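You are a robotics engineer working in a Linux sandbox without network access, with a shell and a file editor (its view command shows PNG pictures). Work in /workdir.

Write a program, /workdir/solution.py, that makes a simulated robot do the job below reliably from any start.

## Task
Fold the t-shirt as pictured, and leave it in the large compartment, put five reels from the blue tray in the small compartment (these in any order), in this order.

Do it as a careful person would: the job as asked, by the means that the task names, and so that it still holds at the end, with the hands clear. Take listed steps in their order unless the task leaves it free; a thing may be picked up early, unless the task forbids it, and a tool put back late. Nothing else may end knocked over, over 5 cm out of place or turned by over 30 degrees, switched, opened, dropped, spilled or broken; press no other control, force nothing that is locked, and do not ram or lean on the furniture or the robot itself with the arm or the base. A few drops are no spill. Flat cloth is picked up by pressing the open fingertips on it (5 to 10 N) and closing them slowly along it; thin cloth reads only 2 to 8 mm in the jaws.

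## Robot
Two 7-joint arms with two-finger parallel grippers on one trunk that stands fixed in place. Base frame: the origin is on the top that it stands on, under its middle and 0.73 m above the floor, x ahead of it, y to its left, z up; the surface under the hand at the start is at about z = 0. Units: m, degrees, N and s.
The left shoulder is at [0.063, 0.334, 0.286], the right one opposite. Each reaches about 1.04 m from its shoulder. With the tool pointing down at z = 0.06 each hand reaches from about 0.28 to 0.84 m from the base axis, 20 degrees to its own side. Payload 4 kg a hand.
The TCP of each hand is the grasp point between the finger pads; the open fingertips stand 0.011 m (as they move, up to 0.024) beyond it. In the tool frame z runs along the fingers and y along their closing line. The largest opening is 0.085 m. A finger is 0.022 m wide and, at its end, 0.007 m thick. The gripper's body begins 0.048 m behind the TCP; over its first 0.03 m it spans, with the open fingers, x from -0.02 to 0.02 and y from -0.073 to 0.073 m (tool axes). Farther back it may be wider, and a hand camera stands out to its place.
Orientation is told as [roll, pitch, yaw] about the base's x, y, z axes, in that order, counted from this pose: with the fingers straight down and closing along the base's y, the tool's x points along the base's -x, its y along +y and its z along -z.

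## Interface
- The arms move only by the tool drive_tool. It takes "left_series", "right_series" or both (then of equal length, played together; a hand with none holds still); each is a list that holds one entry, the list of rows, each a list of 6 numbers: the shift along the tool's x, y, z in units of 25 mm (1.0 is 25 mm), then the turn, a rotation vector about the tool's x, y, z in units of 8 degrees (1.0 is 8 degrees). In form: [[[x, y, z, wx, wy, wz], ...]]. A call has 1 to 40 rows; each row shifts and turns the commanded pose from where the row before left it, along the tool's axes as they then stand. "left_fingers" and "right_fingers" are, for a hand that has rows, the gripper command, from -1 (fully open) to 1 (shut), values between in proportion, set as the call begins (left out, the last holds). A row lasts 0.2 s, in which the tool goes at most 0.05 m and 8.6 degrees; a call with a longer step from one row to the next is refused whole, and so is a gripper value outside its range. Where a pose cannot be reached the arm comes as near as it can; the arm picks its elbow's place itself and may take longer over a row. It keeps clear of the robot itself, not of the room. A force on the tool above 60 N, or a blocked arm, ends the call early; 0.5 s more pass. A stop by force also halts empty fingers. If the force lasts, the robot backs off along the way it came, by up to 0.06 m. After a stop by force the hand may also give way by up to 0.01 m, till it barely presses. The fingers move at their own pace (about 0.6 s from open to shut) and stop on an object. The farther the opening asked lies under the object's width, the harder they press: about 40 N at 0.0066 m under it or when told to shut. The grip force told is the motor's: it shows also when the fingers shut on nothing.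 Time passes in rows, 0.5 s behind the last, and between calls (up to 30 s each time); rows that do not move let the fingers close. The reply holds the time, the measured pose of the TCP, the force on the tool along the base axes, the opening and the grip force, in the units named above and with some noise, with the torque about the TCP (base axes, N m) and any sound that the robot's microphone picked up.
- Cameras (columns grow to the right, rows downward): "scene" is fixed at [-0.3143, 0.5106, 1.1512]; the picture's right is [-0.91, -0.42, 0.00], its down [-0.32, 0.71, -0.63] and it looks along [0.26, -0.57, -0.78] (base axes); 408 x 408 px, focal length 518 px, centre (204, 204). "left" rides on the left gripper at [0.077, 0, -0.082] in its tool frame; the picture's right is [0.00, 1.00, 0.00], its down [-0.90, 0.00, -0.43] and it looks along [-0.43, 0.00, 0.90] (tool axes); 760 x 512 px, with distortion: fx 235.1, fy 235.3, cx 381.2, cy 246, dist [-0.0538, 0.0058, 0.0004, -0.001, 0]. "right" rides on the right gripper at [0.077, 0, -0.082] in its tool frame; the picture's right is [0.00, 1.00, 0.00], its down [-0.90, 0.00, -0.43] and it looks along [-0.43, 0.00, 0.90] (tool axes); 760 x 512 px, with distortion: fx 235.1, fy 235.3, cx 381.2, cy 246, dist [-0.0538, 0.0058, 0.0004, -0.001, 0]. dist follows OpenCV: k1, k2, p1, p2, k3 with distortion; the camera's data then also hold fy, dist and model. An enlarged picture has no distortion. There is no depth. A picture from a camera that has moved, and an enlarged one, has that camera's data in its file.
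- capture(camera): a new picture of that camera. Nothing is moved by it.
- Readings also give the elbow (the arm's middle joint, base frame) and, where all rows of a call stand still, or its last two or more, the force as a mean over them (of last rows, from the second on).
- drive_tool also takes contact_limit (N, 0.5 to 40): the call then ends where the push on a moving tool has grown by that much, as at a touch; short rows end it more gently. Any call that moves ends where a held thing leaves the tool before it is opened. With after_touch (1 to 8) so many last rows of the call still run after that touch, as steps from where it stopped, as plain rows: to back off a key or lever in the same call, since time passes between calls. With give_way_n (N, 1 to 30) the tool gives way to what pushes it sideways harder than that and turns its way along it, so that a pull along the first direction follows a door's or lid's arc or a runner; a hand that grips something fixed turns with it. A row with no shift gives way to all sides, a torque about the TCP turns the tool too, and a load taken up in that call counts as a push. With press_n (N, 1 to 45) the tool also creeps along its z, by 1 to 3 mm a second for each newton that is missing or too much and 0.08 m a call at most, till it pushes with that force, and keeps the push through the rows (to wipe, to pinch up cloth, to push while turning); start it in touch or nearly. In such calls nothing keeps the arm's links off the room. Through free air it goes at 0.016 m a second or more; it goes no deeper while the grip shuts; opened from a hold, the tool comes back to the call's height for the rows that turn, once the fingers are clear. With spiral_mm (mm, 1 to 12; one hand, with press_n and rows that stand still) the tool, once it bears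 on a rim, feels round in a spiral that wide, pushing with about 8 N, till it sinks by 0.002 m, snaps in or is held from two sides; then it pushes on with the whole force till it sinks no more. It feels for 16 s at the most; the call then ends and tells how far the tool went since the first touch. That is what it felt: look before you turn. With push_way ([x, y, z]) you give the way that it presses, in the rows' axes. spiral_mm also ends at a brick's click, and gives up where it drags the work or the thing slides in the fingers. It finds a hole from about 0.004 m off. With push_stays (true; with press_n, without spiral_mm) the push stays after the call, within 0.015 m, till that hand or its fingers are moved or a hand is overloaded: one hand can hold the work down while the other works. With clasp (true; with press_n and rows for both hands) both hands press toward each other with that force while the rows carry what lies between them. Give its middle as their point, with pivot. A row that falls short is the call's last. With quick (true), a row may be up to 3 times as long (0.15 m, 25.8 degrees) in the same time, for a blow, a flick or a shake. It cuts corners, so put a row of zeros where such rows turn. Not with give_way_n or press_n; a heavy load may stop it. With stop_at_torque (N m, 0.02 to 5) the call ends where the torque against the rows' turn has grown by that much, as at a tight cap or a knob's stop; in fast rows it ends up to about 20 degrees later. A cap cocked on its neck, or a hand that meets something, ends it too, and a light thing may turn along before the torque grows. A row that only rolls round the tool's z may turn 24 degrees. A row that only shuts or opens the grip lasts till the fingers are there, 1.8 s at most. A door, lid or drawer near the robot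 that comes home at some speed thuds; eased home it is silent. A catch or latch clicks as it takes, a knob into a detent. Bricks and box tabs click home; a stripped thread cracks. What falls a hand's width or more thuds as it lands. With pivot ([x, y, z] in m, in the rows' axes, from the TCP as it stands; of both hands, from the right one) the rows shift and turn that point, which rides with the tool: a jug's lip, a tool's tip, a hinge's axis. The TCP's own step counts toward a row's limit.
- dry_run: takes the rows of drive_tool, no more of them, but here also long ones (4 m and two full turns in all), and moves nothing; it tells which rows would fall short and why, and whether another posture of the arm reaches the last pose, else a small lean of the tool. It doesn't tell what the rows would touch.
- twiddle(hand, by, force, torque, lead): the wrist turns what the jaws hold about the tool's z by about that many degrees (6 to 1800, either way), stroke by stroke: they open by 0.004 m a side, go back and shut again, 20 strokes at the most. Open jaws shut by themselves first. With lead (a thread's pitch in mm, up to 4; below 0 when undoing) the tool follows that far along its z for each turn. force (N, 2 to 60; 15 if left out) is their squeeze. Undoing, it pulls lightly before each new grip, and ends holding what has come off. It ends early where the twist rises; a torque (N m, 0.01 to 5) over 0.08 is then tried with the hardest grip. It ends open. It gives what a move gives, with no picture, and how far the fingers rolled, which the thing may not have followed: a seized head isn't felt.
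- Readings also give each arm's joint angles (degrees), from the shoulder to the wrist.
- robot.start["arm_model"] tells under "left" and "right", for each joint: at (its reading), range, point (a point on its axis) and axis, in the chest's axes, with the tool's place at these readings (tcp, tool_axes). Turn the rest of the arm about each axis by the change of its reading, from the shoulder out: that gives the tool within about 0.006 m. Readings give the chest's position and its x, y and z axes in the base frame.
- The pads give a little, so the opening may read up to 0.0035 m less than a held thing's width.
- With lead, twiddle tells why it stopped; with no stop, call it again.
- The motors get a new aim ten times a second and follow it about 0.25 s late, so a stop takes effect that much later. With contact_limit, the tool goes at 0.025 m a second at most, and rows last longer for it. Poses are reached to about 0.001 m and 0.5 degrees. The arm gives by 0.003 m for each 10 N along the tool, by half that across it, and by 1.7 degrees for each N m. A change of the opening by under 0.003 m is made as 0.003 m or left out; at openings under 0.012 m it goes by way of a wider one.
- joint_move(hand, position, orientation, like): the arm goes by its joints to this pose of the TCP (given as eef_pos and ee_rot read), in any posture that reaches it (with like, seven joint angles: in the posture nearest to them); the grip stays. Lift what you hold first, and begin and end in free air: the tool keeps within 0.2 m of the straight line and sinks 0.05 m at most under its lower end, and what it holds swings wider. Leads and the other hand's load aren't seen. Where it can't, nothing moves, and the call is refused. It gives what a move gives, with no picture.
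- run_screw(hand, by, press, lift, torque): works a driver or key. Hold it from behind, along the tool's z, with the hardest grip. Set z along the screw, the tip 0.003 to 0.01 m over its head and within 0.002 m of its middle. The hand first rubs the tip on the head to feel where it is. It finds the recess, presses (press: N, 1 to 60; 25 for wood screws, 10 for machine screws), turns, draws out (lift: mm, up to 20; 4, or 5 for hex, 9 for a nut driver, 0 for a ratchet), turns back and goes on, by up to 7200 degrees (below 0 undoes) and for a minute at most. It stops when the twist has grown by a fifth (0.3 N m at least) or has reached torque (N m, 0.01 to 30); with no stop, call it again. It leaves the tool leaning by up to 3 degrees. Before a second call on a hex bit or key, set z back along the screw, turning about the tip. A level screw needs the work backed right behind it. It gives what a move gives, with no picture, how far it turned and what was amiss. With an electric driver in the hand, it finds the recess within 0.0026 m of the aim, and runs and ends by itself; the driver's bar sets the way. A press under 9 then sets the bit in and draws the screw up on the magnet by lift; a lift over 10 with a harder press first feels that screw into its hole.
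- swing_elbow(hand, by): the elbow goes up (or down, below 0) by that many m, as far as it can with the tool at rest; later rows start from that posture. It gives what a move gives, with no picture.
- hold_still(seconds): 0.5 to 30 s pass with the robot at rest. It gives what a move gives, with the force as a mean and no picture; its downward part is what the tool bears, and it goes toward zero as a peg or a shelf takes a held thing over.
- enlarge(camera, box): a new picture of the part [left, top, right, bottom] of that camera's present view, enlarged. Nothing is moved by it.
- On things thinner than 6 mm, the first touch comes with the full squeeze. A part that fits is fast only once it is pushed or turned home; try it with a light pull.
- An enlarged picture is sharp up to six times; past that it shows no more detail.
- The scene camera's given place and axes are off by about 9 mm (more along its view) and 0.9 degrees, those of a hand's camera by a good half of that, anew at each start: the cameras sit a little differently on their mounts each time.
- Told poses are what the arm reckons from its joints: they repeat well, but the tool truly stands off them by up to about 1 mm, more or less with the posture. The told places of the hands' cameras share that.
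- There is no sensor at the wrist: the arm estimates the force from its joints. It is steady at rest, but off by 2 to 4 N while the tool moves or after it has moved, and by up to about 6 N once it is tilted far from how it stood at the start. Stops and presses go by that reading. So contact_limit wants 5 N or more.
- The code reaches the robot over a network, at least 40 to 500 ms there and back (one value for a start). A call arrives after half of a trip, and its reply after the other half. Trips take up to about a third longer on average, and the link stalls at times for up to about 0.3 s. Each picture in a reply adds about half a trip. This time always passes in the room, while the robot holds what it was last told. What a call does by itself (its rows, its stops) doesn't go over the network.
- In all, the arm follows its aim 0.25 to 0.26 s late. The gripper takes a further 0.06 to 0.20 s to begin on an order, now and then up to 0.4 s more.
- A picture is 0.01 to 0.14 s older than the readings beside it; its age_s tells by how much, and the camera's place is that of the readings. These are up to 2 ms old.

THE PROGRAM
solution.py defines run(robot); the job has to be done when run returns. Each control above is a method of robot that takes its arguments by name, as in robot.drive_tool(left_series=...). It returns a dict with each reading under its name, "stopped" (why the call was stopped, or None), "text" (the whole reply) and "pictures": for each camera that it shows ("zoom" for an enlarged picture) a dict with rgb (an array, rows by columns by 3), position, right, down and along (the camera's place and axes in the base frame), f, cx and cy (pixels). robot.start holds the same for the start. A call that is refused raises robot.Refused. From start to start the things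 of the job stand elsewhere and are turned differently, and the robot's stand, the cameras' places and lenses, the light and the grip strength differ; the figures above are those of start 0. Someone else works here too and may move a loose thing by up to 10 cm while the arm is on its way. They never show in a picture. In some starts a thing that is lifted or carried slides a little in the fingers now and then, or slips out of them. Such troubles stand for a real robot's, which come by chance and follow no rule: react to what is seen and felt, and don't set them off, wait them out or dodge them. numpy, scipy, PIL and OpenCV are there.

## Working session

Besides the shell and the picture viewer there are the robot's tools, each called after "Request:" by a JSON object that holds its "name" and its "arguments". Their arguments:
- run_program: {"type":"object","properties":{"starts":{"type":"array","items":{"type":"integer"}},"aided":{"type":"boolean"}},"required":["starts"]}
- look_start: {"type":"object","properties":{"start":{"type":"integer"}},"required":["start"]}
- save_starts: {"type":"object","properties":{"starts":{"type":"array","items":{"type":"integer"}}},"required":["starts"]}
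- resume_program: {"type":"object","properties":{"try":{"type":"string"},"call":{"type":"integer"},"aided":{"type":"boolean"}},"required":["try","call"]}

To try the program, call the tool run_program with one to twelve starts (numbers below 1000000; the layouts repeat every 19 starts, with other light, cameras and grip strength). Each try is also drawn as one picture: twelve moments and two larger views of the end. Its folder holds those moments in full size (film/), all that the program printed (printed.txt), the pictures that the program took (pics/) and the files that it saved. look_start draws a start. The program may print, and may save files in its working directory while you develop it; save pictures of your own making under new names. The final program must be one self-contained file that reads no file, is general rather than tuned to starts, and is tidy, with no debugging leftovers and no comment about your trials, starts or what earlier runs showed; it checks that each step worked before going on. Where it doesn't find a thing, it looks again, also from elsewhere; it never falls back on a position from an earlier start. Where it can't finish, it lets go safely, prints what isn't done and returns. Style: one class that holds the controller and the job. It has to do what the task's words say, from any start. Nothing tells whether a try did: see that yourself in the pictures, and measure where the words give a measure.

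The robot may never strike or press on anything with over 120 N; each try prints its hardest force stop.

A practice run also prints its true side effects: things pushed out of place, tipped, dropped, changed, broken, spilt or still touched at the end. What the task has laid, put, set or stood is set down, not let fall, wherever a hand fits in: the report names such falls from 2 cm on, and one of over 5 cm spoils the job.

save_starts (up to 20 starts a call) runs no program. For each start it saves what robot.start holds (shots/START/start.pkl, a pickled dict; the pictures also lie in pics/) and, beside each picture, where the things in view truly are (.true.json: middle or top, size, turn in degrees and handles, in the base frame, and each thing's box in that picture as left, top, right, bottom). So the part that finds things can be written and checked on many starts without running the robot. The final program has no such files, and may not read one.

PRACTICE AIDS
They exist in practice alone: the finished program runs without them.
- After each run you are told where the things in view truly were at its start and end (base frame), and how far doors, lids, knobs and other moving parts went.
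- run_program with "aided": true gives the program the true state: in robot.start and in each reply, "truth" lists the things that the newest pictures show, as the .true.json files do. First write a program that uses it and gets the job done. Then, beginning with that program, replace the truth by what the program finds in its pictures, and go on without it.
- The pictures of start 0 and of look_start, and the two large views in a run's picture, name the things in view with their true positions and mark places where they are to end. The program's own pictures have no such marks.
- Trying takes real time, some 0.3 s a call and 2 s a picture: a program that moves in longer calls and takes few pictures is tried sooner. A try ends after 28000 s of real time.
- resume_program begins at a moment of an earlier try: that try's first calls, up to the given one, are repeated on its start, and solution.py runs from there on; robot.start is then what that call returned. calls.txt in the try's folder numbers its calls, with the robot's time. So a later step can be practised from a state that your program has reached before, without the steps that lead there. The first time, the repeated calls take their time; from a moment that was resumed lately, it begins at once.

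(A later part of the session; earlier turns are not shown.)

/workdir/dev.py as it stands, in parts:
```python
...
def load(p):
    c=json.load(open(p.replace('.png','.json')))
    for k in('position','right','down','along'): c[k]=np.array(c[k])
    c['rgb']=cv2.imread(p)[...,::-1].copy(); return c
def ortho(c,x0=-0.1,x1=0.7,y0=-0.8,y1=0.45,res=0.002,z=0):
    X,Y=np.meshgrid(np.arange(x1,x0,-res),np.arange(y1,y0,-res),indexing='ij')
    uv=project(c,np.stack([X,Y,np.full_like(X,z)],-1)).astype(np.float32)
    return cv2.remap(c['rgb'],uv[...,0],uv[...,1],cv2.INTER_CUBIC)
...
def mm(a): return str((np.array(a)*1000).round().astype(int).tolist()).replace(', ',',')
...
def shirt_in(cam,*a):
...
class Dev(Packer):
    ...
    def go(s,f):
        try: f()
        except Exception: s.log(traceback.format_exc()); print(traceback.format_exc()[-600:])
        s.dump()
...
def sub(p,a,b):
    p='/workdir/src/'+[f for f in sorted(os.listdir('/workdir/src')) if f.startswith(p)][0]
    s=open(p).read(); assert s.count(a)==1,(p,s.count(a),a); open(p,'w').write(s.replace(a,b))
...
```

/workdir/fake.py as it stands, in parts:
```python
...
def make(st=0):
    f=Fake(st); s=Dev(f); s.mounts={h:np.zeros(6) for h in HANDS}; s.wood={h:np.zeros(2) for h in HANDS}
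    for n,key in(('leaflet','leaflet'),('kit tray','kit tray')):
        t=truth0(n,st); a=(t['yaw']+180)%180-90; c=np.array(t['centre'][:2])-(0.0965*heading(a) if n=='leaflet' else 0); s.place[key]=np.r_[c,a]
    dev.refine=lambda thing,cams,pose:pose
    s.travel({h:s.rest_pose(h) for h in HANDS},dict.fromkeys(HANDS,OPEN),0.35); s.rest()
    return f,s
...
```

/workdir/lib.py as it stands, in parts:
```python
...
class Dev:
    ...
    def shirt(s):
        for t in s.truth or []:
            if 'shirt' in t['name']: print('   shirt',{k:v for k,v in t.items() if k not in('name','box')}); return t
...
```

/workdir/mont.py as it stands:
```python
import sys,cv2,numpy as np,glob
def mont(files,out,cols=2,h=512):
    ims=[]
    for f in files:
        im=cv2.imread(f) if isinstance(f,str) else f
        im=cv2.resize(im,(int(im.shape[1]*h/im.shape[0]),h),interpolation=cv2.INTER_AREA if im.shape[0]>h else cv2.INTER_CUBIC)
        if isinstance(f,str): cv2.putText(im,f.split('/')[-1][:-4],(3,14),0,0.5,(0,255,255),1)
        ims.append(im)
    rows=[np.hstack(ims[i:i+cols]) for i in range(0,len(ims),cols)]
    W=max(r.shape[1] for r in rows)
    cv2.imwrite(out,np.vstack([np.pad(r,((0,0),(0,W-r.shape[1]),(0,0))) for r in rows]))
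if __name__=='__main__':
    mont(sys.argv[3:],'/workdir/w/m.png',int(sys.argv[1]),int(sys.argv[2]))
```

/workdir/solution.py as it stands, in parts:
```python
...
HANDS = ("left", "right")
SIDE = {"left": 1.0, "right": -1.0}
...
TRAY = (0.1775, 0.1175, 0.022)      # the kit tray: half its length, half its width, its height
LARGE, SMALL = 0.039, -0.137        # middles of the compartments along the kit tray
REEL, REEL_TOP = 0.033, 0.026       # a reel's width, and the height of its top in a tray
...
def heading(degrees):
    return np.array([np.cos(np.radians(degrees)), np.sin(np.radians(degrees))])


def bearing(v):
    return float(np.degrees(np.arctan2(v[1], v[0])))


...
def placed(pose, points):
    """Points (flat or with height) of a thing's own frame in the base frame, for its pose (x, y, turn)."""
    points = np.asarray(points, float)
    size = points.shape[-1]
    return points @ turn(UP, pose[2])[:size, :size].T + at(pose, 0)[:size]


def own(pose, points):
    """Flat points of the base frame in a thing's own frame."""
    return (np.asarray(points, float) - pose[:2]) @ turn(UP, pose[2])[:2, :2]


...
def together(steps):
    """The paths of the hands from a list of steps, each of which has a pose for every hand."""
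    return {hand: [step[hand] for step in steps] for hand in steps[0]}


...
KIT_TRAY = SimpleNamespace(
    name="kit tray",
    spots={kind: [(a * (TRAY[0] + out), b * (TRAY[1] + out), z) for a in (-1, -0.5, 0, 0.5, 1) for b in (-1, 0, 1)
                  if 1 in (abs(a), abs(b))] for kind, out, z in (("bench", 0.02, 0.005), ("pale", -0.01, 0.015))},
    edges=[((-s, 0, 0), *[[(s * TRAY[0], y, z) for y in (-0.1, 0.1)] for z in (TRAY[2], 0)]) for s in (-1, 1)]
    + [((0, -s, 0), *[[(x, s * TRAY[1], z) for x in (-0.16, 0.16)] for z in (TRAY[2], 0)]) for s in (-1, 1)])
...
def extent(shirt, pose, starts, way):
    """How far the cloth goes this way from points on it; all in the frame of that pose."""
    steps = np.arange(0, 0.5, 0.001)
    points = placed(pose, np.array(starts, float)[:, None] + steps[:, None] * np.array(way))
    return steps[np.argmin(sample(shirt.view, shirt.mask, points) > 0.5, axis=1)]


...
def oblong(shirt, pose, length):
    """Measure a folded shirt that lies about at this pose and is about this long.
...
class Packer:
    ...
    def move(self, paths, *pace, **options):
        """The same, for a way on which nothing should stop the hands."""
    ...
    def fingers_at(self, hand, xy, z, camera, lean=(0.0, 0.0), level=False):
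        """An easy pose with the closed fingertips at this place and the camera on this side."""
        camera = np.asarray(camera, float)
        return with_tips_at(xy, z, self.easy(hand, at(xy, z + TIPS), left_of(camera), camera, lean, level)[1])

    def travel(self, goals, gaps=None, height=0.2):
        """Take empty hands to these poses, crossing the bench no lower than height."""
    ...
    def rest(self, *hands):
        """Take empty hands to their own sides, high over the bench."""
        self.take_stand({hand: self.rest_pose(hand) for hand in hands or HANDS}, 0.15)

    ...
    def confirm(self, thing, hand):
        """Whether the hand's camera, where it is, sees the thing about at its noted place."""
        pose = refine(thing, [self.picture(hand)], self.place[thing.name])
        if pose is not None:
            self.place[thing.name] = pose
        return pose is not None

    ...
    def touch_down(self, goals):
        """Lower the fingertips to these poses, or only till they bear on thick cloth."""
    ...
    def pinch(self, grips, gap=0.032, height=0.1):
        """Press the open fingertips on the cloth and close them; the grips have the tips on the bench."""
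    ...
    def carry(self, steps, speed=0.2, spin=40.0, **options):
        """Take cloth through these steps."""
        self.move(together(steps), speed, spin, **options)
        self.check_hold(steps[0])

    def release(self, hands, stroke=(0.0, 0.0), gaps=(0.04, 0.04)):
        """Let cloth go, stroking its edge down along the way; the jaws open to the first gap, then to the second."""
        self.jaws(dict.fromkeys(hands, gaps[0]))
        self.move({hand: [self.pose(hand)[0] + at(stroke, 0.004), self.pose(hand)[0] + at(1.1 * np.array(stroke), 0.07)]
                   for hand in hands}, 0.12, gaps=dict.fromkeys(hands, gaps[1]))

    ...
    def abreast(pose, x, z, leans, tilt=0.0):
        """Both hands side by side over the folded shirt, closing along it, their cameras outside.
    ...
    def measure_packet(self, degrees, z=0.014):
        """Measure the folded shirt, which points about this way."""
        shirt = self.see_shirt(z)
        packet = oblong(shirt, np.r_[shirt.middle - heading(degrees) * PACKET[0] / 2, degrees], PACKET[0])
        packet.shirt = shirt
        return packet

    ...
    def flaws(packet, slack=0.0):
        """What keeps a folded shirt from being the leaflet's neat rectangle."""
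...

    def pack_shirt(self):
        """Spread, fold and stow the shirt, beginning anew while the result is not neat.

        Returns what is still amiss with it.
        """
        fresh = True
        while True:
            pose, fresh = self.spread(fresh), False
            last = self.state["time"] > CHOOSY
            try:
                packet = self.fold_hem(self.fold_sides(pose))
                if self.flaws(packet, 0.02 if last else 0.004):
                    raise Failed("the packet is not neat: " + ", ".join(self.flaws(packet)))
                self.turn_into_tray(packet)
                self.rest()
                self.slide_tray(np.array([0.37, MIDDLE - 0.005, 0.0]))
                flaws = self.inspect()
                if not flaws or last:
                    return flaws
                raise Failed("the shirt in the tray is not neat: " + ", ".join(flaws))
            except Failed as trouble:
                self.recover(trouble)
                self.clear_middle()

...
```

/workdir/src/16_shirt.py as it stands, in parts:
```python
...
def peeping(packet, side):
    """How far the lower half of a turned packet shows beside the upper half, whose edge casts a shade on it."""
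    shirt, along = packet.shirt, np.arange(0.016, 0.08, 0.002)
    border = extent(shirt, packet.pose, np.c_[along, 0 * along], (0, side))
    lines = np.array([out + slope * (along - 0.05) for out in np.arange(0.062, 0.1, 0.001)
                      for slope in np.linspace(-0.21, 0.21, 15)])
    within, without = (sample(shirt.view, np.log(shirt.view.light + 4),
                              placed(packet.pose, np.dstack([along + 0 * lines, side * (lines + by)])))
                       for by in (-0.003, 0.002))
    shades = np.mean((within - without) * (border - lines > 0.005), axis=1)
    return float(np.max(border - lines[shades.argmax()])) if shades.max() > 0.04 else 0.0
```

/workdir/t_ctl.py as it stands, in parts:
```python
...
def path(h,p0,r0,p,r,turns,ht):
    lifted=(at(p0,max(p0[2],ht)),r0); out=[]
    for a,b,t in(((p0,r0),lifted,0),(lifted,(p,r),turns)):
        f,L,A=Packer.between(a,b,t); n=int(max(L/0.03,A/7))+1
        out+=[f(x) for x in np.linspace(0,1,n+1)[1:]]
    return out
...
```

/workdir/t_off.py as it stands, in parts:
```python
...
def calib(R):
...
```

```bash
cd /workdir; python - <<'E'
from dev import sub
sub('16','shades.max() > 0.04','shades.max() > 0.1')
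sub('00','''LARGE, SMALL =''','''FLOOR = 0.004                       # height of its floor
LARGE, SMALL =''')
sub('75','''    def pack_shirt(self):''','''    def square_up(self, packet, shift):
        """Take the upper half of the packet in the tray by its shoulders, and swing it so far to the left."""
        lines = np.array([0.067, -0.067]) - shift / 2
        edges = 0.04 - extent(packet.shirt, packet.pose, [(0.04, y) for y in lines], (-1, 0))
        left, right = placed(packet.pose, np.c_[edges, lines])
        before = np.r_[(left + right) / 2, bearing(left - right) - 90]
        after = np.r_[placed(before, (0.0, shift)), before[2] - np.degrees(shift / 0.2)]
        self.rest()
        self.pinch(self.abreast(before, 0.0, FLOOR, (6, 2)), 0.026)
        self.carry([self.abreast(pose, x, z, (6, 2)) for pose, x, z in
                    ((before, 0.003, 0.035), (after, 0.003, 0.035), (after, 0.0, 0.014))], 0.08)
        self.release(HANDS, -0.006 * heading(after[2]), (0.018, 0.024))

    def pack_shirt(self):''')
E
cat > exp25.py <<'E'
import sys; sys.path.insert(0,'/workdir')
import dev
from dev import *
def resumed(robot,run):
    z=pickle.load(open('/workdir/shots/15/start.pkl','rb'))
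    robot.start['arm_model']=z['arm_model']; robot.start.setdefault('chest position',z['chest position'])
    s=Dev(robot); s.mounts,s.wood=pickle.load(open(f'/workdir/runs/{run}/calib.pkl','rb'))
    s.place['kit tray']=np.array([0.37,-0.155,0.0]); return s
def look(s,tag):
    p=s.measure_packet(0.0,0.02); pe=[peeping(p,k) for k in(1,-1)]
    t=[t for t in s.truth or [] if 'shirt' in t['name']]
    print(tag,'peep',mm(pe),'ptp',mm(np.ptp(own(p.pose,p.shirt.border),axis=0)),s.flaws(p),*([mm(t[0]['own_corners']),mm(t[0]['neck']),mm(t[0]['top_z'])] if t else []))
    return p,max(pe)*(1 if pe[0]>pe[1] else -1)
def run(robot):
    s=resumed(robot,'033_start110')
    def job():
        p,d=look(s,'start')
        s.square_up(p,1.2*d); p,d=look(s,'fixed')
        s.square_up(p,-0.02); p,d=look(s,'spoilt')
    s.go(job)
E
cat > t_fake6.py <<'E'
from fake import *
r=make(0); s=r[1] if isinstance(r,tuple) else r
out=pickle.load(open('/workdir/w/off.pkl','rb'))
for st in(110,106,98):
    d=[v for k,v in out.items() if k.endswith(f'start{st}')][0]
    sh=shirt_in(d['tray'],0.02); t=oblong(sh,np.r_[sh.middle-(0.11,0),0],0.22); t.shirt=sh
    s.square_up(t,1.2*(peeping(t,1)-peeping(t,-1)))
print(open('log.txt').read()[-4200:])
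E
python t_fake6.py; cp solution.py old/solution_033.py; cp exp25.py solution.py
```

```text
0] [0,0,180] F[0,0,0] g85.0 q[-29,19,0,83,0,76,29] 
> set_upright @1 4s left [0.450,0.280,0.300] <(3, 3)>
#2 7s/0 lJ [450,280,300] [0,0,180] F[0,0,0] g85.0 q[6,12,0,93,0,73,-7] 
   shirt s002.jpg mid[411,-152] area 0.036 print 1.00
> square_up @2 7s pose[0.307,-0.159,3.349] w[164,186,182,176,174,170,168,168,167] near[5,-4,0,2,2,1,-3,-10,-6] far[207,209,210,211,213,214,213,213,211] 0.026
>> pinch @2 7s {left:([0.291,-0.105,0.028],<(3, 3)>),right:([0.321,-0.237,0.028],<(3, 3)>)} 0.026
#3 9s/1 l [291,-105,58] [0,-6,-77] F[0,0,0] g26.0 q[64,39,6,102,-10,33,-154] 
#3 9s/1 r [321,-237,58] [0,2,103] F[0,0,0] g26.0 q[22,25,1,136,4,18,-103] 
#4 10s/1 l [291,-105,29] [0,-6,-77] F[0,0,0] g26.0 q[64,42,5,103,-10,28,-153] 
#4 10s/1 r [321,-237,28] [0,2,103] F[0,0,0] g26.0 q[22,31,1,137,5,11,-103] 
#5 11s/1 l [291,-105,29] [0,-6,-77] F[0,0,0] g3.0 q[64,42,5,103,-10,28,-153] 
#5 11s/1 r [321,-237,28] [0,2,103] F[0,0,0] g3.0 q[22,31,1,137,5,11,-103] 
#6 13s/1 l [295,-78,38] [0,-6,-85] F[0,0,0] g3.0 q[59,39,2,107,-8,28,-145] 
#6 13s/1 r [307,-213,38] [0,2,95] F[0,0,0] g3.0 q[29,28,3,137,0,14,-112] 
#7 14s/1 l [295,-78,38] [0,-6,-85] F[0,0,0] g18.0 q[59,39,2,107,-8,28,-145] 
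#7 14s/1 r [307,-213,38] [0,2,95] F[0,0,0] g18.0 q[29,28,3,137,0,14,-112] 
#8 16s/1 l [288,-78,108] [0,-6,-85] F[0,0,0] g24.0 q[61,31,3,104,-7,38,-147] 
#8 16s/1 r [300,-214,108] [0,2,95] F[0,0,0] g24.0 q[31,15,4,134,1,30,-113] 
   shirt s008.jpg mid[410,-147] area 0.036 print 1.14
> square_up @8 16s pose[0.308,-0.150,1.577] w[181,181,179,178,176,175,170,169,172] near[4,0,-4,0,1,2,1,0,-4] far[205,207,206,207,206,206,205,205,205] -0.017
#9 18s/1 l [450,280,300] [0,0,180] F[0,0,0] g24.0 q[5,12,-2,93,0,73,-7] 
#9 18s/1 r [450,-550,300] [0,0,180] F[0,0,0] g24.0 q[-19,19,13,84,-4,76,34] 
>> pinch @9 18s {left:([0.303,-0.072,0.028],<(3, 3)>),right:([0.312,-0.208,0.028],<(3, 3)>)} 0.026
#10 20s/1 l [303,-72,58] [0,-6,-86] F[0,0,0] g26.0 q[58,37,2,106,-9,31,-142] 
#10 20s/1 r [312,-208,58] [0,2,94] F[0,0,0] g26.0 q[35,25,9,135,-6,19,-106] 
#11 21s/1 l [303,-72,29] [0,-6,-86] F[0,0,0] g26.0 q[58,40,2,107,-9,26,-141] 
#11 21s/1 r [312,-208,28] [0,2,94] F[0,0,0] g26.0 q[33,31,7,136,-8,12,-105] 
#12 22s/1 l [303,-72,29] [0,-6,-86] F[0,0,0] g3.0 q[58,40,2,107,-9,26,-141] 
#12 22s/1 r [312,-208,28] [0,2,94] F[0,0,0] g3.0 q[33,31,7,136,-8,12,-105] 
#13 24s/1 l [299,-89,38] [0,-6,-82] F[0,0,0] g3.0 q[61,40,4,104,-10,29,-147] 
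#13 24s/1 r [319,-224,38] [0,2,98] F[0,0,0] g3.0 q[29,29,6,136,-5,14,-99] 
#14 25s/1 l [299,-89,38] [0,-6,-82] F[0,0,0] g18.0 q[61,40,4,104,-10,29,-147] 
#14 25s/1 r [319,-224,38] [0,2,98] F[0,0,0] g18.0 q[29,29,6,136,-5,14,-99] 
#15 26s/1 l [292,-90,108] [0,-6,-82] F[0,0,0] g24.0 q[63,32,6,102,-9,39,-150] 
#15 26s/1 r [312,-225,108] [0,2,98] F[0,0,0] g24.0 q[33,16,11,133,-2,30,-102] 
   shirt s015.jpg mid[402,-157] area 0.035 print 1.07
> square_up @15 26s pose[0.303,-0.163,3.053] w[196,193,185,178,173,167,161,158,154] near[0,3,3,3,2,-2,-10,-4,0] far[203,205,206,207,207,208,208,207,205] 0.031
#16 29s/2 l [450,280,300] [0,0,180] F[0,0,0] g24.0 q[7,12,0,93,0,73,-7] 
#16 29s/2 r [450,-550,300] [0,0,-180] F[0,0,0] g24.0 q[-15,19,20,84,-6,77,36] 
>> pinch @16 29s {left:([0.296,-0.109,0.028],<(3, 3)>),right:([0.313,-0.244,0.028],<(3, 3)>)} 0.026
#17 31s/2 l [296,-109,58] [0,-6,-83] F[0,0,0] g26.0 q[63,39,5,101,-10,34,-148] 
#17 31s/2 r [313,-244,58] [0,2,97] F[0,0,0] g26.0 q[32,24,15,138,-14,18,-87] 
#18 32s/2 l [296,-109,29] [0,-6,-83] F[0,0,0] g26.0 q[63,43,4,101,-11,30,-147] 
#18 32s/2 r [313,-244,28] [0,2,97] F[0,0,0] g26.0 q[28,30,10,139,-17,10,-85] 
#19 33s/2 l [296,-109,29] [0,-6,-83] F[0,0,0] g3.0 q[63,43,4,101,-11,30,-147] 
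#19 33s/2 r [313,-244,28] [0,2,97] F[0,0,0] g3.0 q[28,30,10,139,-17,10,-85] 
#20 35s/2 l [303,-78,38] [0,-6,-92] F[0,0,0] g3.0 q[57,40,1,105,-8,29,-137] 
#20 35s/2 r [299,-214,38] [0,2,88] F[0,0,0] g3.0 q[38,29,14,139,-21,14,-96] 
#21 36s/2 l [303,-78,38] [0,-6,-92] F[0,0,0] g18.0 q[57,40,1,105,-8,29,-137] 
#21 36s/2 r [299,-214,38] [0,2,88] F[0,0,0] g18.0 q[38,29,14,139,-21,14,-96] 
#22 38s/2 l [296,-78,108] [0,-6,-92] F[0,0,0] g24.0 q[59,32,2,103,-7,39,-139] 
#22 38s/2 r [292,-213,108] [0,2,88] F[0,0,0] g24.0 q[51,16,27,136,-10,30,-106] 
```

Request:
{"name": "resume_program", "arguments": {"try": "033_start110", "call": 177, "aided": true}}

```text
start 110: the program ran to its end; ended at 435 s after 28 calls; force stops 0; side effects: kit tray was pushed out of place; class tee is still touched; picture: runs/034_start110/film.png
truly, at the start (base frame, m): large compartment top [0.186, -0.601, 0.004], turned -89.0 degrees; pink t-shirt middle [0.186, -0.169, 0.032], its own corners (two of the hem, then the upper outer ends) [[0.265, -0.164, 0.001], [0.193, -0.174, 0.001], [0.137, -0.071, 0.001], [0.241, -0.246, 0.001]], the middle of its top edge [0.102, -0.147, 0.005], 20% lying open; reel middle [0.12, 0.141, 0.015], turned 151.0 degrees; small compartment top [0.01, -0.603, 0.004], turned -89.0 degrees; reel middle [0.259, 0.144, 0.015], turned -109.0 degrees; reel middle [0.223, 0.209, 0.015], turned -134.0 degrees; reel middle [0.154, 0.208, 0.015], turned 176.0 degrees; reel middle [0.19, 0.143, 0.015], turned -159.0 degrees; folding leaflet middle [0.509, -0.278, 0.133], turned -85.0 degrees
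truly, at the end (base frame, m): large compartment top [0.421, -0.156, 0.004], turned -89.0 degrees; pink t-shirt middle [0.401, -0.157, 0.018], its own corners (two of the hem, then the upper outer ends) [[0.31, -0.181, 0.009], [0.308, -0.104, 0.013], [0.397, -0.202, 0.015], [0.383, -0.107, 0.02]], the middle of its top edge [0.289, -0.143, 0.007], 25% lying open; reel middle [0.12, 0.141, 0.015], turned 151.0 degrees; small compartment top [0.245, -0.16, 0.004], turned -89.0 degrees; reel middle [0.259, 0.144, 0.015], turned -109.0 degrees; reel middle [0.223, 0.209, 0.015], turned -134.0 degrees; reel middle [0.154, 0.208, 0.015], turned 176.0 degrees; reel middle [0.19, 0.143, 0.015], turned -159.0 degrees; kit tray middle [0.382, -0.157, 0.011], turned -89.0 degrees; blue tray middle [0.189, 0.176, 0.005], turned -89.0 degrees
start peep [21,0] ptp [224,185] ['something sticks out'] [[325,-189,9],[324,-115,6],[416,-199,14],[401,-104,23]] [308,-155,6] 44
fixed peep [22,0] ptp [229,181] [] [[310,-181,9],[317,-109,5],[398,-203,15],[389,-109,21]] [288,-147,6] 43
Traceback (most recent call last):
  File "/workdir/dev.py", line 145, in go
    try: f()
         ~^^
  File "solution.py", line 19, in job
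    s.square_up(p,-0.02); p,d=look(s,'spoilt')
    ~~~~~~~~~~~^^^^^^^^^
  File "/workdir/dev.py", line 153, in g
    r=f(s,*a,**k)
  File "built", line 1366, in square_up
  File "built", line 1034, in carry
  File "built", line 697, in move
dev.Failed: stopped in row 3 (right hand): the held thing left the tool; the commanded pose is now the measured one
```

```bash
cd /workdir; cut -c1-200 runs/034_start110/log.txt; python - <<'E'
import glob,cv2
from dev import *
from mont import mont
R='/workdir/runs/034_start110'
ims=[ortho(load(f),0.25,0.56,-0.285,-0.025,0.0005,0.02)[...,::-1].copy() for f in sorted(glob.glob(R+'/pics/*_zoom.png'))[-2:]]
print(sorted(glob.glob(R+'/film/*')))
ims+=[cv2.imread(R+'/film.png')[600:,640:]]
mont(ims,'w/m.png',3,600)
E
```

```text
> measure_packet @0 374s 0.000 0.020
#1 377s/3 l [451,281,301] [0,0,-180] F[0,0,1] g85.2 q[7,12,0,93,0,73,-6] 
   S top 44 own [[325,-189,9],[324,-115,6],[416,-199,14],[401,-104,23]] neck [308,-155,6] open 0.25
#2 380s/7 l [374,-151,388] [0,5,0] F[-1,0,0] g85.2 q[47,48,-36,22,23,115,115] 
#3 380s enlarge left
   shirt s003.jpg mid[411,-152] area 0.036 print 0.99
< measure_packet pose[0.307,-0.159,3.032] w[164,185,181,176,173,169,168,168,166] near[5,-4,0,2,1,0,-3,-11,-5] far[208,210,211,212,213,213,213,212,210]
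> square_up @3 380s pose[0.307,-0.159,3.032] w[164,185,181,176,173,169,168,168,166] near[5,-4,0,2,1,0,-3,-11,-5] far[208,210,211,212,213,213,213,212,210] 0.025
#4 385s/13 l [452,281,301] [0,0,-180] F[0,0,2] g85.2 q[11,12,6,93,-1,73,-5] 
>> pinch @4 385s {left:([0.292,-0.104,0.028],<(3, 3)>),right:([0.321,-0.236,0.028],<(3, 3)>)} 0.026
#5 388s/19 l [289,-104,58] [0,-6,-78] F[-1,0,0] g26.0 q[91,47,49,104,-52,47,-118] 
#5 388s/19 r [320,-237,58] [0,2,102] F[0,1,1] g26.4 q[53,29,42,137,-42,26,-52] 
#6 390s/28 l [291,-104,46] [0,-6,-78] F[0,0,0] g26.0 q[90,48,47,104,-53,46,-117] STOP stopped in row 4 (left hand): the force on the tool changed by as much
#6 390s/28 r [321,-237,39] [0,2,102] F[-1,0,0] g26.4 q[48,32,35,138,-49,21,-46] STOP stopped in row 4 (left hand): the force on the tool changed by as much
   S top 44 own [[323,-189,9],[322,-115,6],[414,-198,14],[398,-104,23]] neck [304,-155,6] open 0.25
#7 391s/39 l [291,-104,40] [0,-6,-78] F[0,1,1] g25.7 q[89,48,46,104,-54,46,-117] STOP stopped in row 2 (left hand): the force on the tool changed by as much
#7 391s/39 r [321,-236,34] [-1,2,102] F[0,0,5] g26.4 q[46,32,33,138,-51,19,-45] STOP stopped in row 2 (left hand): the force on the tool changed by as much
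   S top 44 own [[323,-189,9],[322,-115,6],[414,-198,14],[398,-104,23]] neck [303,-155,6] open 0.25
#8 392s/47 l [291,-104,40] [0,-6,-78] F[-3,7,24] g26.4 q[89,48,46,104,-54,45,-116] 
#8 392s/47 r [322,-236,33] [0,2,102] F[1,0,17] g27.2 q[46,33,33,138,-51,20,-45] 
#9 394s/56 l [285,-108,40] [-1,-6,-78] F[-11,1,25] g0.0 q[90,48,46,104,-54,45,-116] 
#9 394s/56 r [322,-236,31] [0,2,102] F[2,0,14] g0.0 q[47,33,34,138,-50,20,-46] 
   S top 44 own [[320,-190,9],[323,-116,6],[413,-203,14],[399,-109,22]] neck [300,-154,6] open 0.25
#10 395s/63 l [297,-100,46] [1,-6,-77] F[0,0,0] g0.0 q[90,48,47,104,-53,45,-117] 
#10 395s/63 r [318,-236,54] [0,2,102] F[1,1,0] g0.0 q[52,30,40,137,-44,25,-51] 
   S top 44 own [[327,-185,9],[331,-111,6],[419,-200,14],[407,-105,22]] neck [307,-149,6] open 0.26
#11 396s/68 l [297,-100,46] [1,-6,-77] F[0,1,1] g26.0 q[90,48,47,104,-53,45,-118] 
#11 396s/68 r [318,-236,54] [0,2,102] F[1,1,0] g26.0 q[52,30,40,137,-44,25,-51] 
   S top 44 own [[319,-186,9],[322,-112,6],[412,-199,14],[398,-105,22]] neck [299,-151,6] open 0.26
#12 398s/79 l [296,-101,40] [0,-6,-77] F[-1,1,3] g25.7 q[89,48,46,104,-53,45,-117] STOP stopped in row 3 (left hand): the force on the tool changed by as much
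#12 398s/79 r [321,-236,35] [0,2,102] F[0,2,4] g26.0 q[46,32,34,138,-50,20,-46] STOP stopped in row 3 (left hand): the force on the tool changed by as much
   S top 44 own [[319,-187,9],[323,-112,5],[411,-200,14],[397,-105,23]] neck [298,-152,6] open 0.26
#13 399s/86 l [296,-101,41] [1,-6,-78] F[0,2,3] g26.0 q[89,48,46,104,-53,44,-117] STOP stopped in row 2 (left hand): the force on the tool changed by as much
#13 399s/86 r [321,-236,35] [0,2,102] F[-1,0,6] g26.0 q[47,32,33,138,-50,19,-46] STOP stopped in row 2 (left hand): the force on the tool changed by as much
   S top 44 own [[319,-187,9],[323,-112,5],[411,-200,14],[398,-106,23]] neck [299,-152,6] open 0.25
#14 401s/95 l [283,-105,35] [-1,-6,-78] F[-12,5,20] g31.3 q[89,48,45,104,-54,45,-117] 
#14 401s/95 r [324,-236,32] [-1,2,102] F[3,2,17] g27.5 q[45,33,32,138,-52,19,-44] 
   S top 44 own [[319,-187,9],[323,-113,5],[411,-200,14],[397,-106,22]] neck [297,-153,6] open 0.26
#15 406s/138 l [285,-107,33] [0,-6,-78] F[-9,0,12] g24.5 q[89,49,45,104,-54,44,-117] 
#15 406s/138 r [322,-236,33] [0,2,102] F[0,1,22] g2.7 q[46,33,33,138,-50,20,-46] 
   S top 44 own [[318,-187,11],[325,-114,5],[408,-206,14],[398,-112,22]] neck [300,-158,6] open 0.25
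#16 408s/152 l [301,-75,32] [0,-6,-84] F[0,1,1] g24.5 q[85,46,42,108,-53,41,-106] 
#16 408s/152 r [306,-213,34] [0,2,96] F[-1,1,8] g2.7 q[54,33,37,138,-51,22,-57] 
   S top 45 own [[313,-181,9],[325,-111,5],[401,-208,15],[397,-114,21]] neck [293,-148,11] open 0.25
#17 411s/179 l [301,-74,33] [0,-6,-84] F[1,0,3] g19.2 q[85,46,42,108,-53,41,-106] 
#17 411s/179 r [306,-214,36] [0,2,96] F[-2,1,1] g17.7 q[55,33,37,138,-50,23,-57] 
   S top 43 own [[317,-181,9],[323,-112,6],[401,-206,15],[395,-112,21]] neck [295,-148,6] open 0.25
#18 412s/195 l [293,-75,102] [0,-6,-84] F[-1,1,0] g23.6 q[90,39,49,106,-44,49,-114] 
#18 412s/195 r [297,-214,102] [0,2,96] F[0,0,0] g23.6 q[71,23,56,136,-31,35,-75] 
   S top 43 own [[310,-181,9],[317,-109,5],[398,-203,15],[389,-109,21]] neck [288,-147,6] open 0.25
> measure_packet @18 412s 0.000 0.020
#19 416s/200 l [452,280,301] [0,0,180] F[-1,-1,1] g23.6 q[-8,14,-19,92,4,74,-11] 
#19 416s/200 r [449,-551,300] [0,0,180] F[0,2,0] g23.6 q[-30,19,-1,83,0,76,29] 
#20 420s/205 l [376,-150,388] [0,5,0] F[-1,0,0] g85.2 q[45,50,-55,23,38,116,111] 
#21 420s enlarge left
   shirt s021.jpg mid[395,-156] area 0.036 print 1.09
< measure_packet pose[0.288,-0.146,-5.637] w[150,181,179,177,175,174,173,170,166] near[11,-6,0,1,2,-3,-6,-12,12] far[215,216,216,216,217,217,216,215,212]
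> square_up @21 420s pose[0.288,-0.146,-5.637] w[150,181,179,177,175,174,173,170,166] near[11,-6,0,1,2,-3,-6,-12,12] far[215,216,216,216,217,217,216,215,212] -0.020
#22 424s/213 l [451,281,302] [0,0,180] F[0,1,0] g85.2 q[4,12,-3,93,0,74,-7] 
>> pinch @22 424s {left:([0.320,-0.070,0.028],<(3, 3)>),right:([0.281,-0.200,0.028],<(3, 3)>)} 0.026
#23 428s/219 l [320,-71,59] [0,-6,-106] F[-1,1,0] g26.4 q[77,42,35,103,-42,44,-91] 
#23 428s/219 r [283,-201,57] [0,2,73] F[0,0,1] g26.4 q[67,30,48,140,-48,28,-85] 
#24 429s/232 l [320,-71,42] [0,-6,-106] F[-1,0,0] g26.4 q[75,44,33,104,-44,42,-89] STOP stopped in row 4 (right hand): the force on the tool changed by as muc
#24 429s/232 r [283,-199,46] [0,2,73] F[1,2,4] g26.9 q[63,32,43,140,-53,26,-80] STOP stopped in row 4 (right hand): the force on the tool changed by as muc
   S top 43 own [[311,-182,9],[317,-110,5],[399,-204,15],[390,-109,20]] neck [289,-148,6] open 0.25
#25 430s/245 l [320,-71,38] [0,-6,-106] F[0,0,0] g26.4 q[75,44,33,104,-44,41,-89] STOP stopped in row 2 (right hand): the force on the tool changed by as muc
#25 430s/245 r [283,-200,45] [0,2,74] F[0,2,4] g26.9 q[63,32,43,140,-52,26,-80] STOP stopped in row 2 (right hand): the force on the tool changed by as muc
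   S top 43 own [[311,-183,9],[317,-110,5],[400,-205,15],[390,-110,18]] neck [289,-147,6] open 0.25
#26 433s/266 l [322,-72,33] [1,-6,-107] F[0,-1,8] g26.4 q[75,44,32,105,-45,39,-87] 
#26 433s/266 r [282,-201,30] [-1,2,74] F[-1,2,12] g26.4 q[61,34,38,141,-58,21,-76] 
   S top 43 own [[312,-182,8],[319,-111,5],[400,-205,15],[390,-111,19]] neck [291,-145,6] open 0.25
#27 434s/289 l [322,-71,32] [1,-7,-107] F[0,0,7] g2.0 q[74,44,32,105,-46,39,-87] 
#27 434s/289 r [282,-201,31] [-1,2,74] F[-1,2,12] g26.0 q[61,34,39,141,-58,22,-76] 
   S top 44 own [[311,-182,8],[313,-110,5],[398,-202,15],[384,-107,18]] neck [288,-146,6] open 0.25
#28 435s/305 l [321,-72,55] [0,-6,-107] F[0,1,0] g1.5 q[76,43,35,103,-42,44,-91] STOP stopped in row 3 (right hand): the held thing left the tool; the comma
#28 435s/305 r [283,-203,55] [0,2,74] F[-1,1,-1] g26.0 q[65,30,46,140,-49,27,-83] STOP stopped in row 3 (right hand): the held thing left the tool; the comma
   S top 43 own [[310,-181,9],[308,-104,13],[397,-202,15],[383,-107,20]] neck [289,-143,6] open 0.25
< square_up FAILED @28 stopped in row 3 (right hand): the held thing left the tool; the commanded pose is now the measured one
Traceback (most recent call last):
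  File "/workdir/dev.py", line 145, in go
    try: f()
         ~^^
  File "solution.py", line 19, in job
    s.square_up(p,-0.02); p,d=look(s,'spoilt')
    ~~~~~~~~~~~^^^^^^^^^
  File "/workdir/dev.py", line 153, in g
    r=f(s,*a,**k)
  File "built", line 1366, in square_up
  File "built", line 1034, in carry
  File "built", line 697, in move
dev.Failed: stopped in row 3 (right hand): the held thing left the tool; the commanded pose is now the measured one

['/workdir/runs/034_start110/film/00_0s.png', '/workdir/runs/034_start110/film/01_29s.png', '/workdir/runs/034_start110/film/02_46s.png', '/workdir/runs/034_start110/film/03_76s.png', '/workdir/runs/034_start110/film/04_101s.png', '/workdir/runs/034_start110/film/05_125s.png', '/workdir/runs/034_start110/film/06_161s.png', '/workdir/runs/034_start110/film/07_194s.png', '/workdir/runs/034_start110/film/08_250s.png', '/workdir/runs/034_start110/film/09_311s.png', '/workdir/runs/034_start110/film/10_368s.png', '/workdir/runs/034_start110/film/11_435s.png']
```

View /workdir/w/m.png

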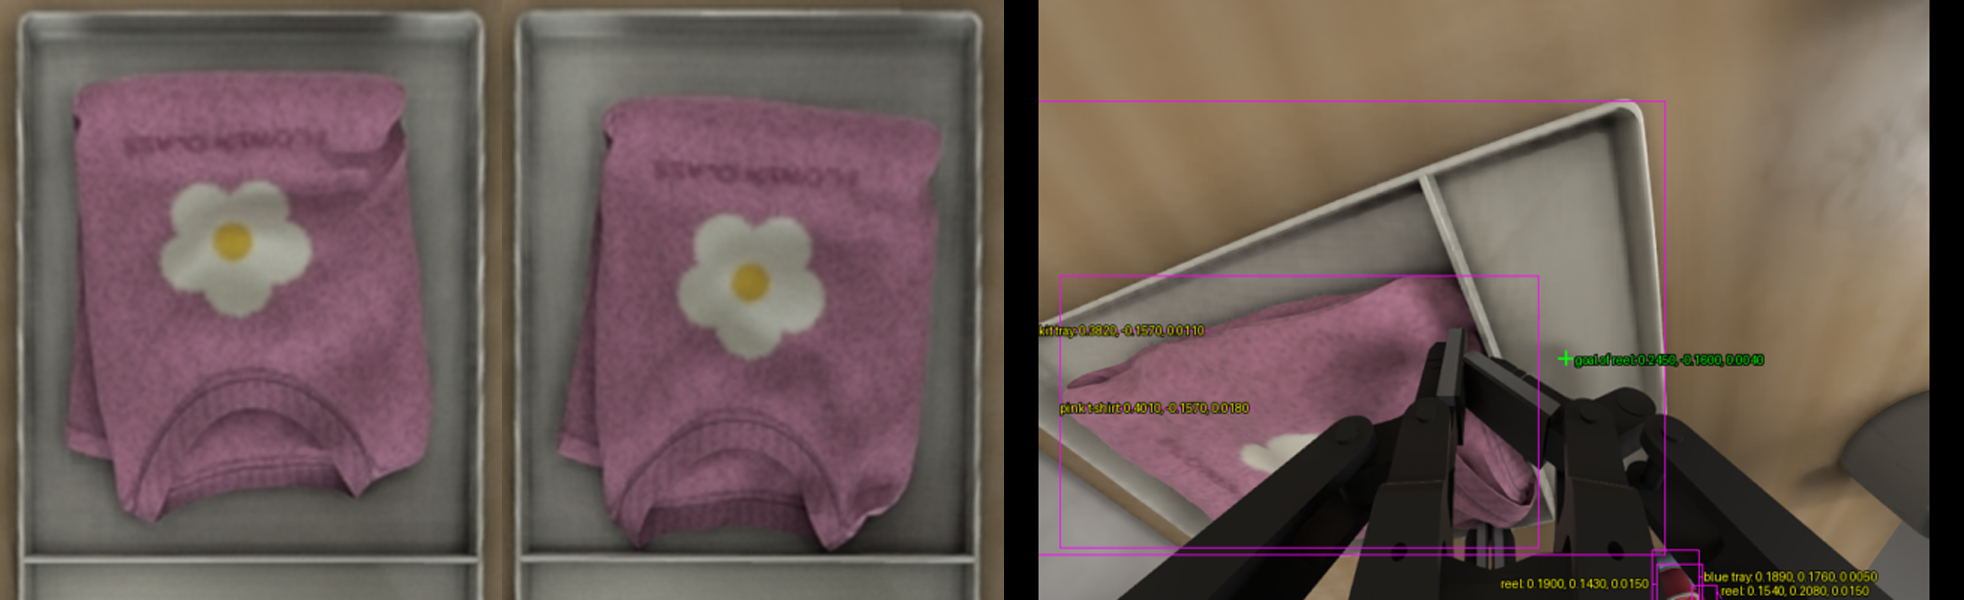

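```bash
cd /workdir; python - <<'E'
s=open('src/75_fold.py').read()
a=s.index('    def square_up('); b=s.index('    def pack_shirt(')
s=s[:a]+'''    def square_up(self, packet, half=0.08, x=0.04):
        """Push the sides of the packet in the tray into line, each with a finger that reaches in over the wall."""
        large, gap = self.large(), 0.05
        along, middle = own(large, placed(packet.pose, (x, 0.0)))

        def hands_at(sides, z):
            return {hand: self.fingers_at(hand, placed(large, (along, y + s * (0.007 + gap / 2))), z,
                                          heading(large[2]), level=True) for (hand, s), y in zip(SIDE.items(), sides)}
        apart, close = (0.102, -0.102), (middle + half, middle - half)
        self.rest()
        self.travel(hands_at(apart, 0.035), dict.fromkeys(HANDS, gap), 0.1)
        self.touch_down(hands_at(apart, FLOOR - 0.002))
        self.move(together([hands_at(close, FLOOR - 0.002)]), 0.025)
        self.move(together([hands_at(np.mean([apart, close], axis=0), z) for z in (FLOOR, 0.07)]), 0.08)

'''+s[b:]
open('src/75_fold.py','w').write(s)
s=open('exp25.py').read()
s=s[:s.index('    def job')]+'''    def job():
        p,d=look(s,'start'); s.confirm(KIT_TRAY,'left')
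        s.square_up(p,0.078); p,d=look(s,'78')
        s.square_up(p,0.068); p,d=look(s,'68')
    s.go(job)
'''
open('exp25.py','w').write(s)
E
sed -i 's/s.square_up(t,.*/s.place["kit tray"]=np.array([0.375,-0.155,0.0]); s.square_up(t)/' t_fake6.py; python t_fake6.py | tail -14; cp exp25.py solution.py
cat > show2.py <<'E'
import glob,cv2,sys
from dev import *
from mont import mont
R=sorted(glob.glob('/workdir/runs/*'))[-1]; n=int(sys.argv[1])
ims=[ortho(load(f),0.25,0.56,-0.285,-0.025,0.0005,0.02)[...,::-1].copy() for f in sorted(glob.glob(R+'/pics/*_zoom.png'))[-n:]]
mont(ims,'/workdir/w/m.png',n,600)
E
```

```text
#11 23s/2 r [348,-275,94] [0,0,-180] F[0,0,0] g50.0 q[5,20,-6,131,4,28,-15] 
   shirt s011.jpg mid[402,-157] area 0.035 print 1.07
> square_up @11 23s pose[0.303,-0.163,3.053] w[196,193,185,178,173,167,161,158,154] near[0,3,3,3,2,-2,-10,-4,0] far[203,205,206,207,207,208,208,207,205]
#12 24s/2 l [450,280,300] [0,0,180] F[0,0,0] g50.0 q[5,12,-2,93,0,73,-7] 
#12 24s/2 r [450,-550,300] [0,0,180] F[0,0,0] g50.0 q[-26,19,3,83,-1,76,30] 
#13 26s/2 l [343,-21,59] [0,0,-180] F[0,0,0] g50.0 q[45,38,-8,104,8,38,-58] 
#13 26s/2 r [343,-289,59] [0,0,-180] F[0,0,0] g50.0 q[5,25,-3,134,4,19,-12] 
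#14 28s/2 l [343,-21,26] [0,0,180] F[0,0,0] g50.0 q[45,42,-7,105,9,33,-59] 
#14 28s/2 r [343,-289,26] [0,0,180] F[0,0,0] g50.0 q[6,31,-2,136,5,11,-13] 
#15 30s/2 l [343,-49,26] [0,0,180] F[0,0,0] g50.0 q[48,43,-7,100,9,36,-61] 
#15 30s/2 r [343,-273,26] [0,0,180] F[0,0,0] g50.0 q[9,31,-1,135,4,12,-15] 
#16 31s/2 l [343,-35,94] [0,0,-180] F[0,0,0] g50.0 q[45,35,-9,100,7,44,-59] 
#16 31s/2 r [343,-281,94] [0,0,-180] F[0,0,0] g50.0 q[5,19,-4,132,3,27,-13] 
```

Request:
{"name": "resume_program", "arguments": {"try": "033_start110", "call": 177, "aided": true}}

```text
start 110: the program ran to its end; ended at 417 s after 20 calls; force stops 0; side effects: kit tray was pushed out of place; picture: runs/035_start110/film.png
truly, at the start (base frame, m): large compartment top [0.186, -0.601, 0.004], turned -89.0 degrees; pink t-shirt middle [0.186, -0.169, 0.032], its own corners (two of the hem, then the upper outer ends) [[0.265, -0.164, 0.001], [0.193, -0.174, 0.001], [0.137, -0.071, 0.001], [0.241, -0.246, 0.001]], the middle of its top edge [0.102, -0.147, 0.005], 20% lying open; reel middle [0.12, 0.141, 0.015], turned 151.0 degrees; small compartment top [0.01, -0.603, 0.004], turned -89.0 degrees; reel middle [0.259, 0.144, 0.015], turned -109.0 degrees; reel middle [0.223, 0.209, 0.015], turned -134.0 degrees; reel middle [0.154, 0.208, 0.015], turned 176.0 degrees; reel middle [0.19, 0.143, 0.015], turned -159.0 degrees; folding leaflet middle [0.509, -0.278, 0.133], turned -85.0 degrees
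truly, at the end (base frame, m): large compartment top [0.409, -0.154, 0.004], turned -90.0 degrees; pink t-shirt middle [0.42, -0.153, 0.018], its own corners (two of the hem, then the upper outer ends) [[0.324, -0.184, 0.011], [0.322, -0.115, 0.006], [0.416, -0.198, 0.014], [0.401, -0.104, 0.023]], the middle of its top edge [0.306, -0.153, 0.006], 24% lying open; reel middle [0.12, 0.141, 0.015], turned 151.0 degrees; small compartment top [0.233, -0.155, 0.004], turned -90.0 degrees; reel middle [0.259, 0.144, 0.015], turned -109.0 degrees; reel middle [0.223, 0.209, 0.015], turned -134.0 degrees; reel middle [0.154, 0.208, 0.015], turned 176.0 degrees; reel middle [0.19, 0.143, 0.015], turned -159.0 degrees; kit tray middle [0.37, -0.155, 0.011], turned -90.0 degrees
start peep [20,0] ptp [225,185] ['something sticks out'] [[325,-189,9],[324,-115,6],[416,-199,14],[401,-104,23]] [308,-155,6] 44
78 peep [18,0] ptp [224,176] [] [[324,-187,10],[323,-115,6],[416,-198,14],[401,-104,23]] [306,-154,6] 44
68 peep [16,0] ptp [223,173] [] [[324,-184,11],[322,-115,6],[416,-198,14],[401,-104,23]] [306,-153,6] 44
```

```bash
cd /workdir; cut -c1-170 runs/035_start110/log.txt; python show2.py 3
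```

```text
> measure_packet @0 374s 0.000 0.020
#1 377s/6 l [450,280,301] [0,0,180] F[0,0,0] g85.2 q[7,12,0,93,0,74,-6] 
   S top 44 own [[325,-189,9],[324,-115,6],[416,-199,14],[401,-104,23]] neck [308,-155,6] open 0.25
#2 380s/11 l [376,-150,389] [0,5,0] F[-2,1,1] g85.2 q[47,48,-36,22,23,115,116] 
#3 380s enlarge left
   shirt s003.jpg mid[410,-152] area 0.036 print 0.98
< measure_packet pose[0.306,-0.159,2.930] w[164,186,181,176,173,169,168,168,166] near[6,-4,1,3,2,0,-3,-12,-5] far[207,210,210,211,213,214,213,212,210]
#4 380s capture left
   refine kit tray [0.370,-0.155,0.000] -> [0.370,-0.155,0.060] true [0.370,-0.155,0.000]
> square_up @4 380s pose[0.306,-0.159,2.930] w[164,186,181,176,173,169,168,168,166] near[6,-4,1,3,2,0,-3,-12,-5] far[207,210,210,211,213,214,213,212,210] 0.078
#5 385s/20 l [449,281,300] [0,0,-180] F[-1,0,-1] g85.2 q[12,12,6,94,-1,73,-5] 
#6 388s/24 l [344,-21,59] [0,0,180] F[-1,1,-1] g50.3 q[50,38,0,104,0,37,-51] 
#6 388s/24 r [347,-290,60] [0,0,-180] F[0,1,0] g50.3 q[4,25,-4,134,6,19,-14] 
#7 391s/33 l [346,-21,27] [0,0,180] F[-1,0,0] g50.3 q[50,42,0,104,0,33,-51] 
#7 391s/33 r [346,-288,27] [0,0,-180] F[-1,-1,0] g50.3 q[5,31,-3,135,6,12,-14] 
#8 392s/43 l [347,-47,26] [0,0,180] F[-2,0,0] g50.3 q[52,43,0,100,0,35,-53] 
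#8 392s/43 r [346,-267,26] [0,0,-180] F[-2,-1,-1] g50.3 q[11,32,-1,134,5,13,-18] 
   S top 44 own [[325,-186,11],[323,-115,8],[416,-198,14],[401,-105,24]] neck [307,-152,6] open 0.23
#9 394s/52 l [346,-34,95] [0,0,180] F[-1,0,-1] g50.3 q[50,35,0,100,0,44,-51] 
#9 394s/52 r [347,-278,95] [0,0,-180] F[0,1,1] g50.3 q[4,20,-6,131,3,28,-13] 
   S top 44 own [[324,-187,10],[323,-115,6],[416,-198,14],[401,-104,23]] neck [306,-154,6] open 0.24
> measure_packet @9 394s 0.000 0.020
#10 396s/55 l [449,280,300] [0,0,180] F[-1,0,0] g50.3 q[13,12,7,93,-2,74,-4] 
#10 396s/55 r [449,-550,300] [0,0,180] F[0,0,0] g50.3 q[-26,19,4,83,-1,77,30] 
#11 400s/60 l [376,-151,387] [0,5,0] F[-1,0,0] g85.2 q[48,47,-31,23,19,114,116] 
#12 400s enlarge left
   shirt s012.jpg mid[411,-152] area 0.035 print 1.03
< measure_packet pose[0.305,-0.157,2.332] w[167,174,174,174,172,169,168,168,166] near[7,-3,1,3,3,0,-2,-10,-3] far[209,212,213,213,214,215,214,213,211]
> square_up @12 400s pose[0.305,-0.157,2.332] w[167,174,174,174,172,169,168,168,166] near[7,-3,1,3,3,0,-2,-10,-3] far[209,212,213,213,214,215,214,213,211] 0.068
#13 404s/67 l [450,281,302] [0,0,-180] F[-1,0,0] g85.2 q[17,12,13,93,-2,74,-4] 
#14 406s/70 l [343,-20,58] [0,0,180] F[-1,0,0] g50.3 q[54,38,4,104,-4,38,-47] 
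#14 406s/70 r [344,-289,59] [0,0,-180] F[0,0,0] g50.3 q[6,25,-1,135,3,19,-11] 
#15 408s/73 l [345,-22,26] [0,0,180] F[-1,1,0] g50.3 q[53,41,3,105,-5,32,-46] 
#15 408s/73 r [346,-289,26] [0,0,-180] F[1,1,0] g50.3 q[6,32,-1,135,3,12,-11] 
#16 410s/86 l [345,-56,26] [0,0,180] F[-1,0,0] g50.3 q[55,43,4,99,-5,36,-48] 
#16 410s/86 r [346,-255,26] [0,0,-180] F[0,-1,2] g50.3 q[13,32,0,134,1,13,-15] 
   S top 44 own [[327,-181,16],[323,-118,8],[416,-198,15],[401,-106,24]] neck [309,-153,6] open 0.22
#17 411s/97 l [345,-39,95] [0,0,180] F[-1,0,0] g50.3 q[55,35,5,99,-4,45,-48] 
#17 411s/97 r [345,-273,95] [0,0,-180] F[0,1,-2] g50.3 q[8,19,-2,132,1,28,-12] 
   S top 44 own [[324,-184,11],[322,-115,6],[416,-198,14],[401,-104,23]] neck [306,-153,6] open 0.24
> measure_packet @17 411s 0.000 0.020
#18 413s/100 l [449,280,300] [0,0,-180] F[-1,0,-1] g50.3 q[18,12,14,94,-3,74,-3] 
#18 413s/100 r [450,-550,299] [0,0,-180] F[0,1,-2] g50.3 q[-23,19,9,83,-3,77,33] 
#19 417s/104 l [374,-151,389] [0,5,0] F[-1,0,0] g85.2 q[49,46,-24,23,14,114,118] 
#20 417s enlarge left
   shirt s020.jpg mid[413,-152] area 0.035 print 1.02
< measure_packet pose[0.307,-0.158,2.943] w[157,162,166,170,171,169,168,168,167] near[6,-2,0,2,1,0,-2,-9,-5] far[208,210,211,212,212,213,213,212,211]
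```

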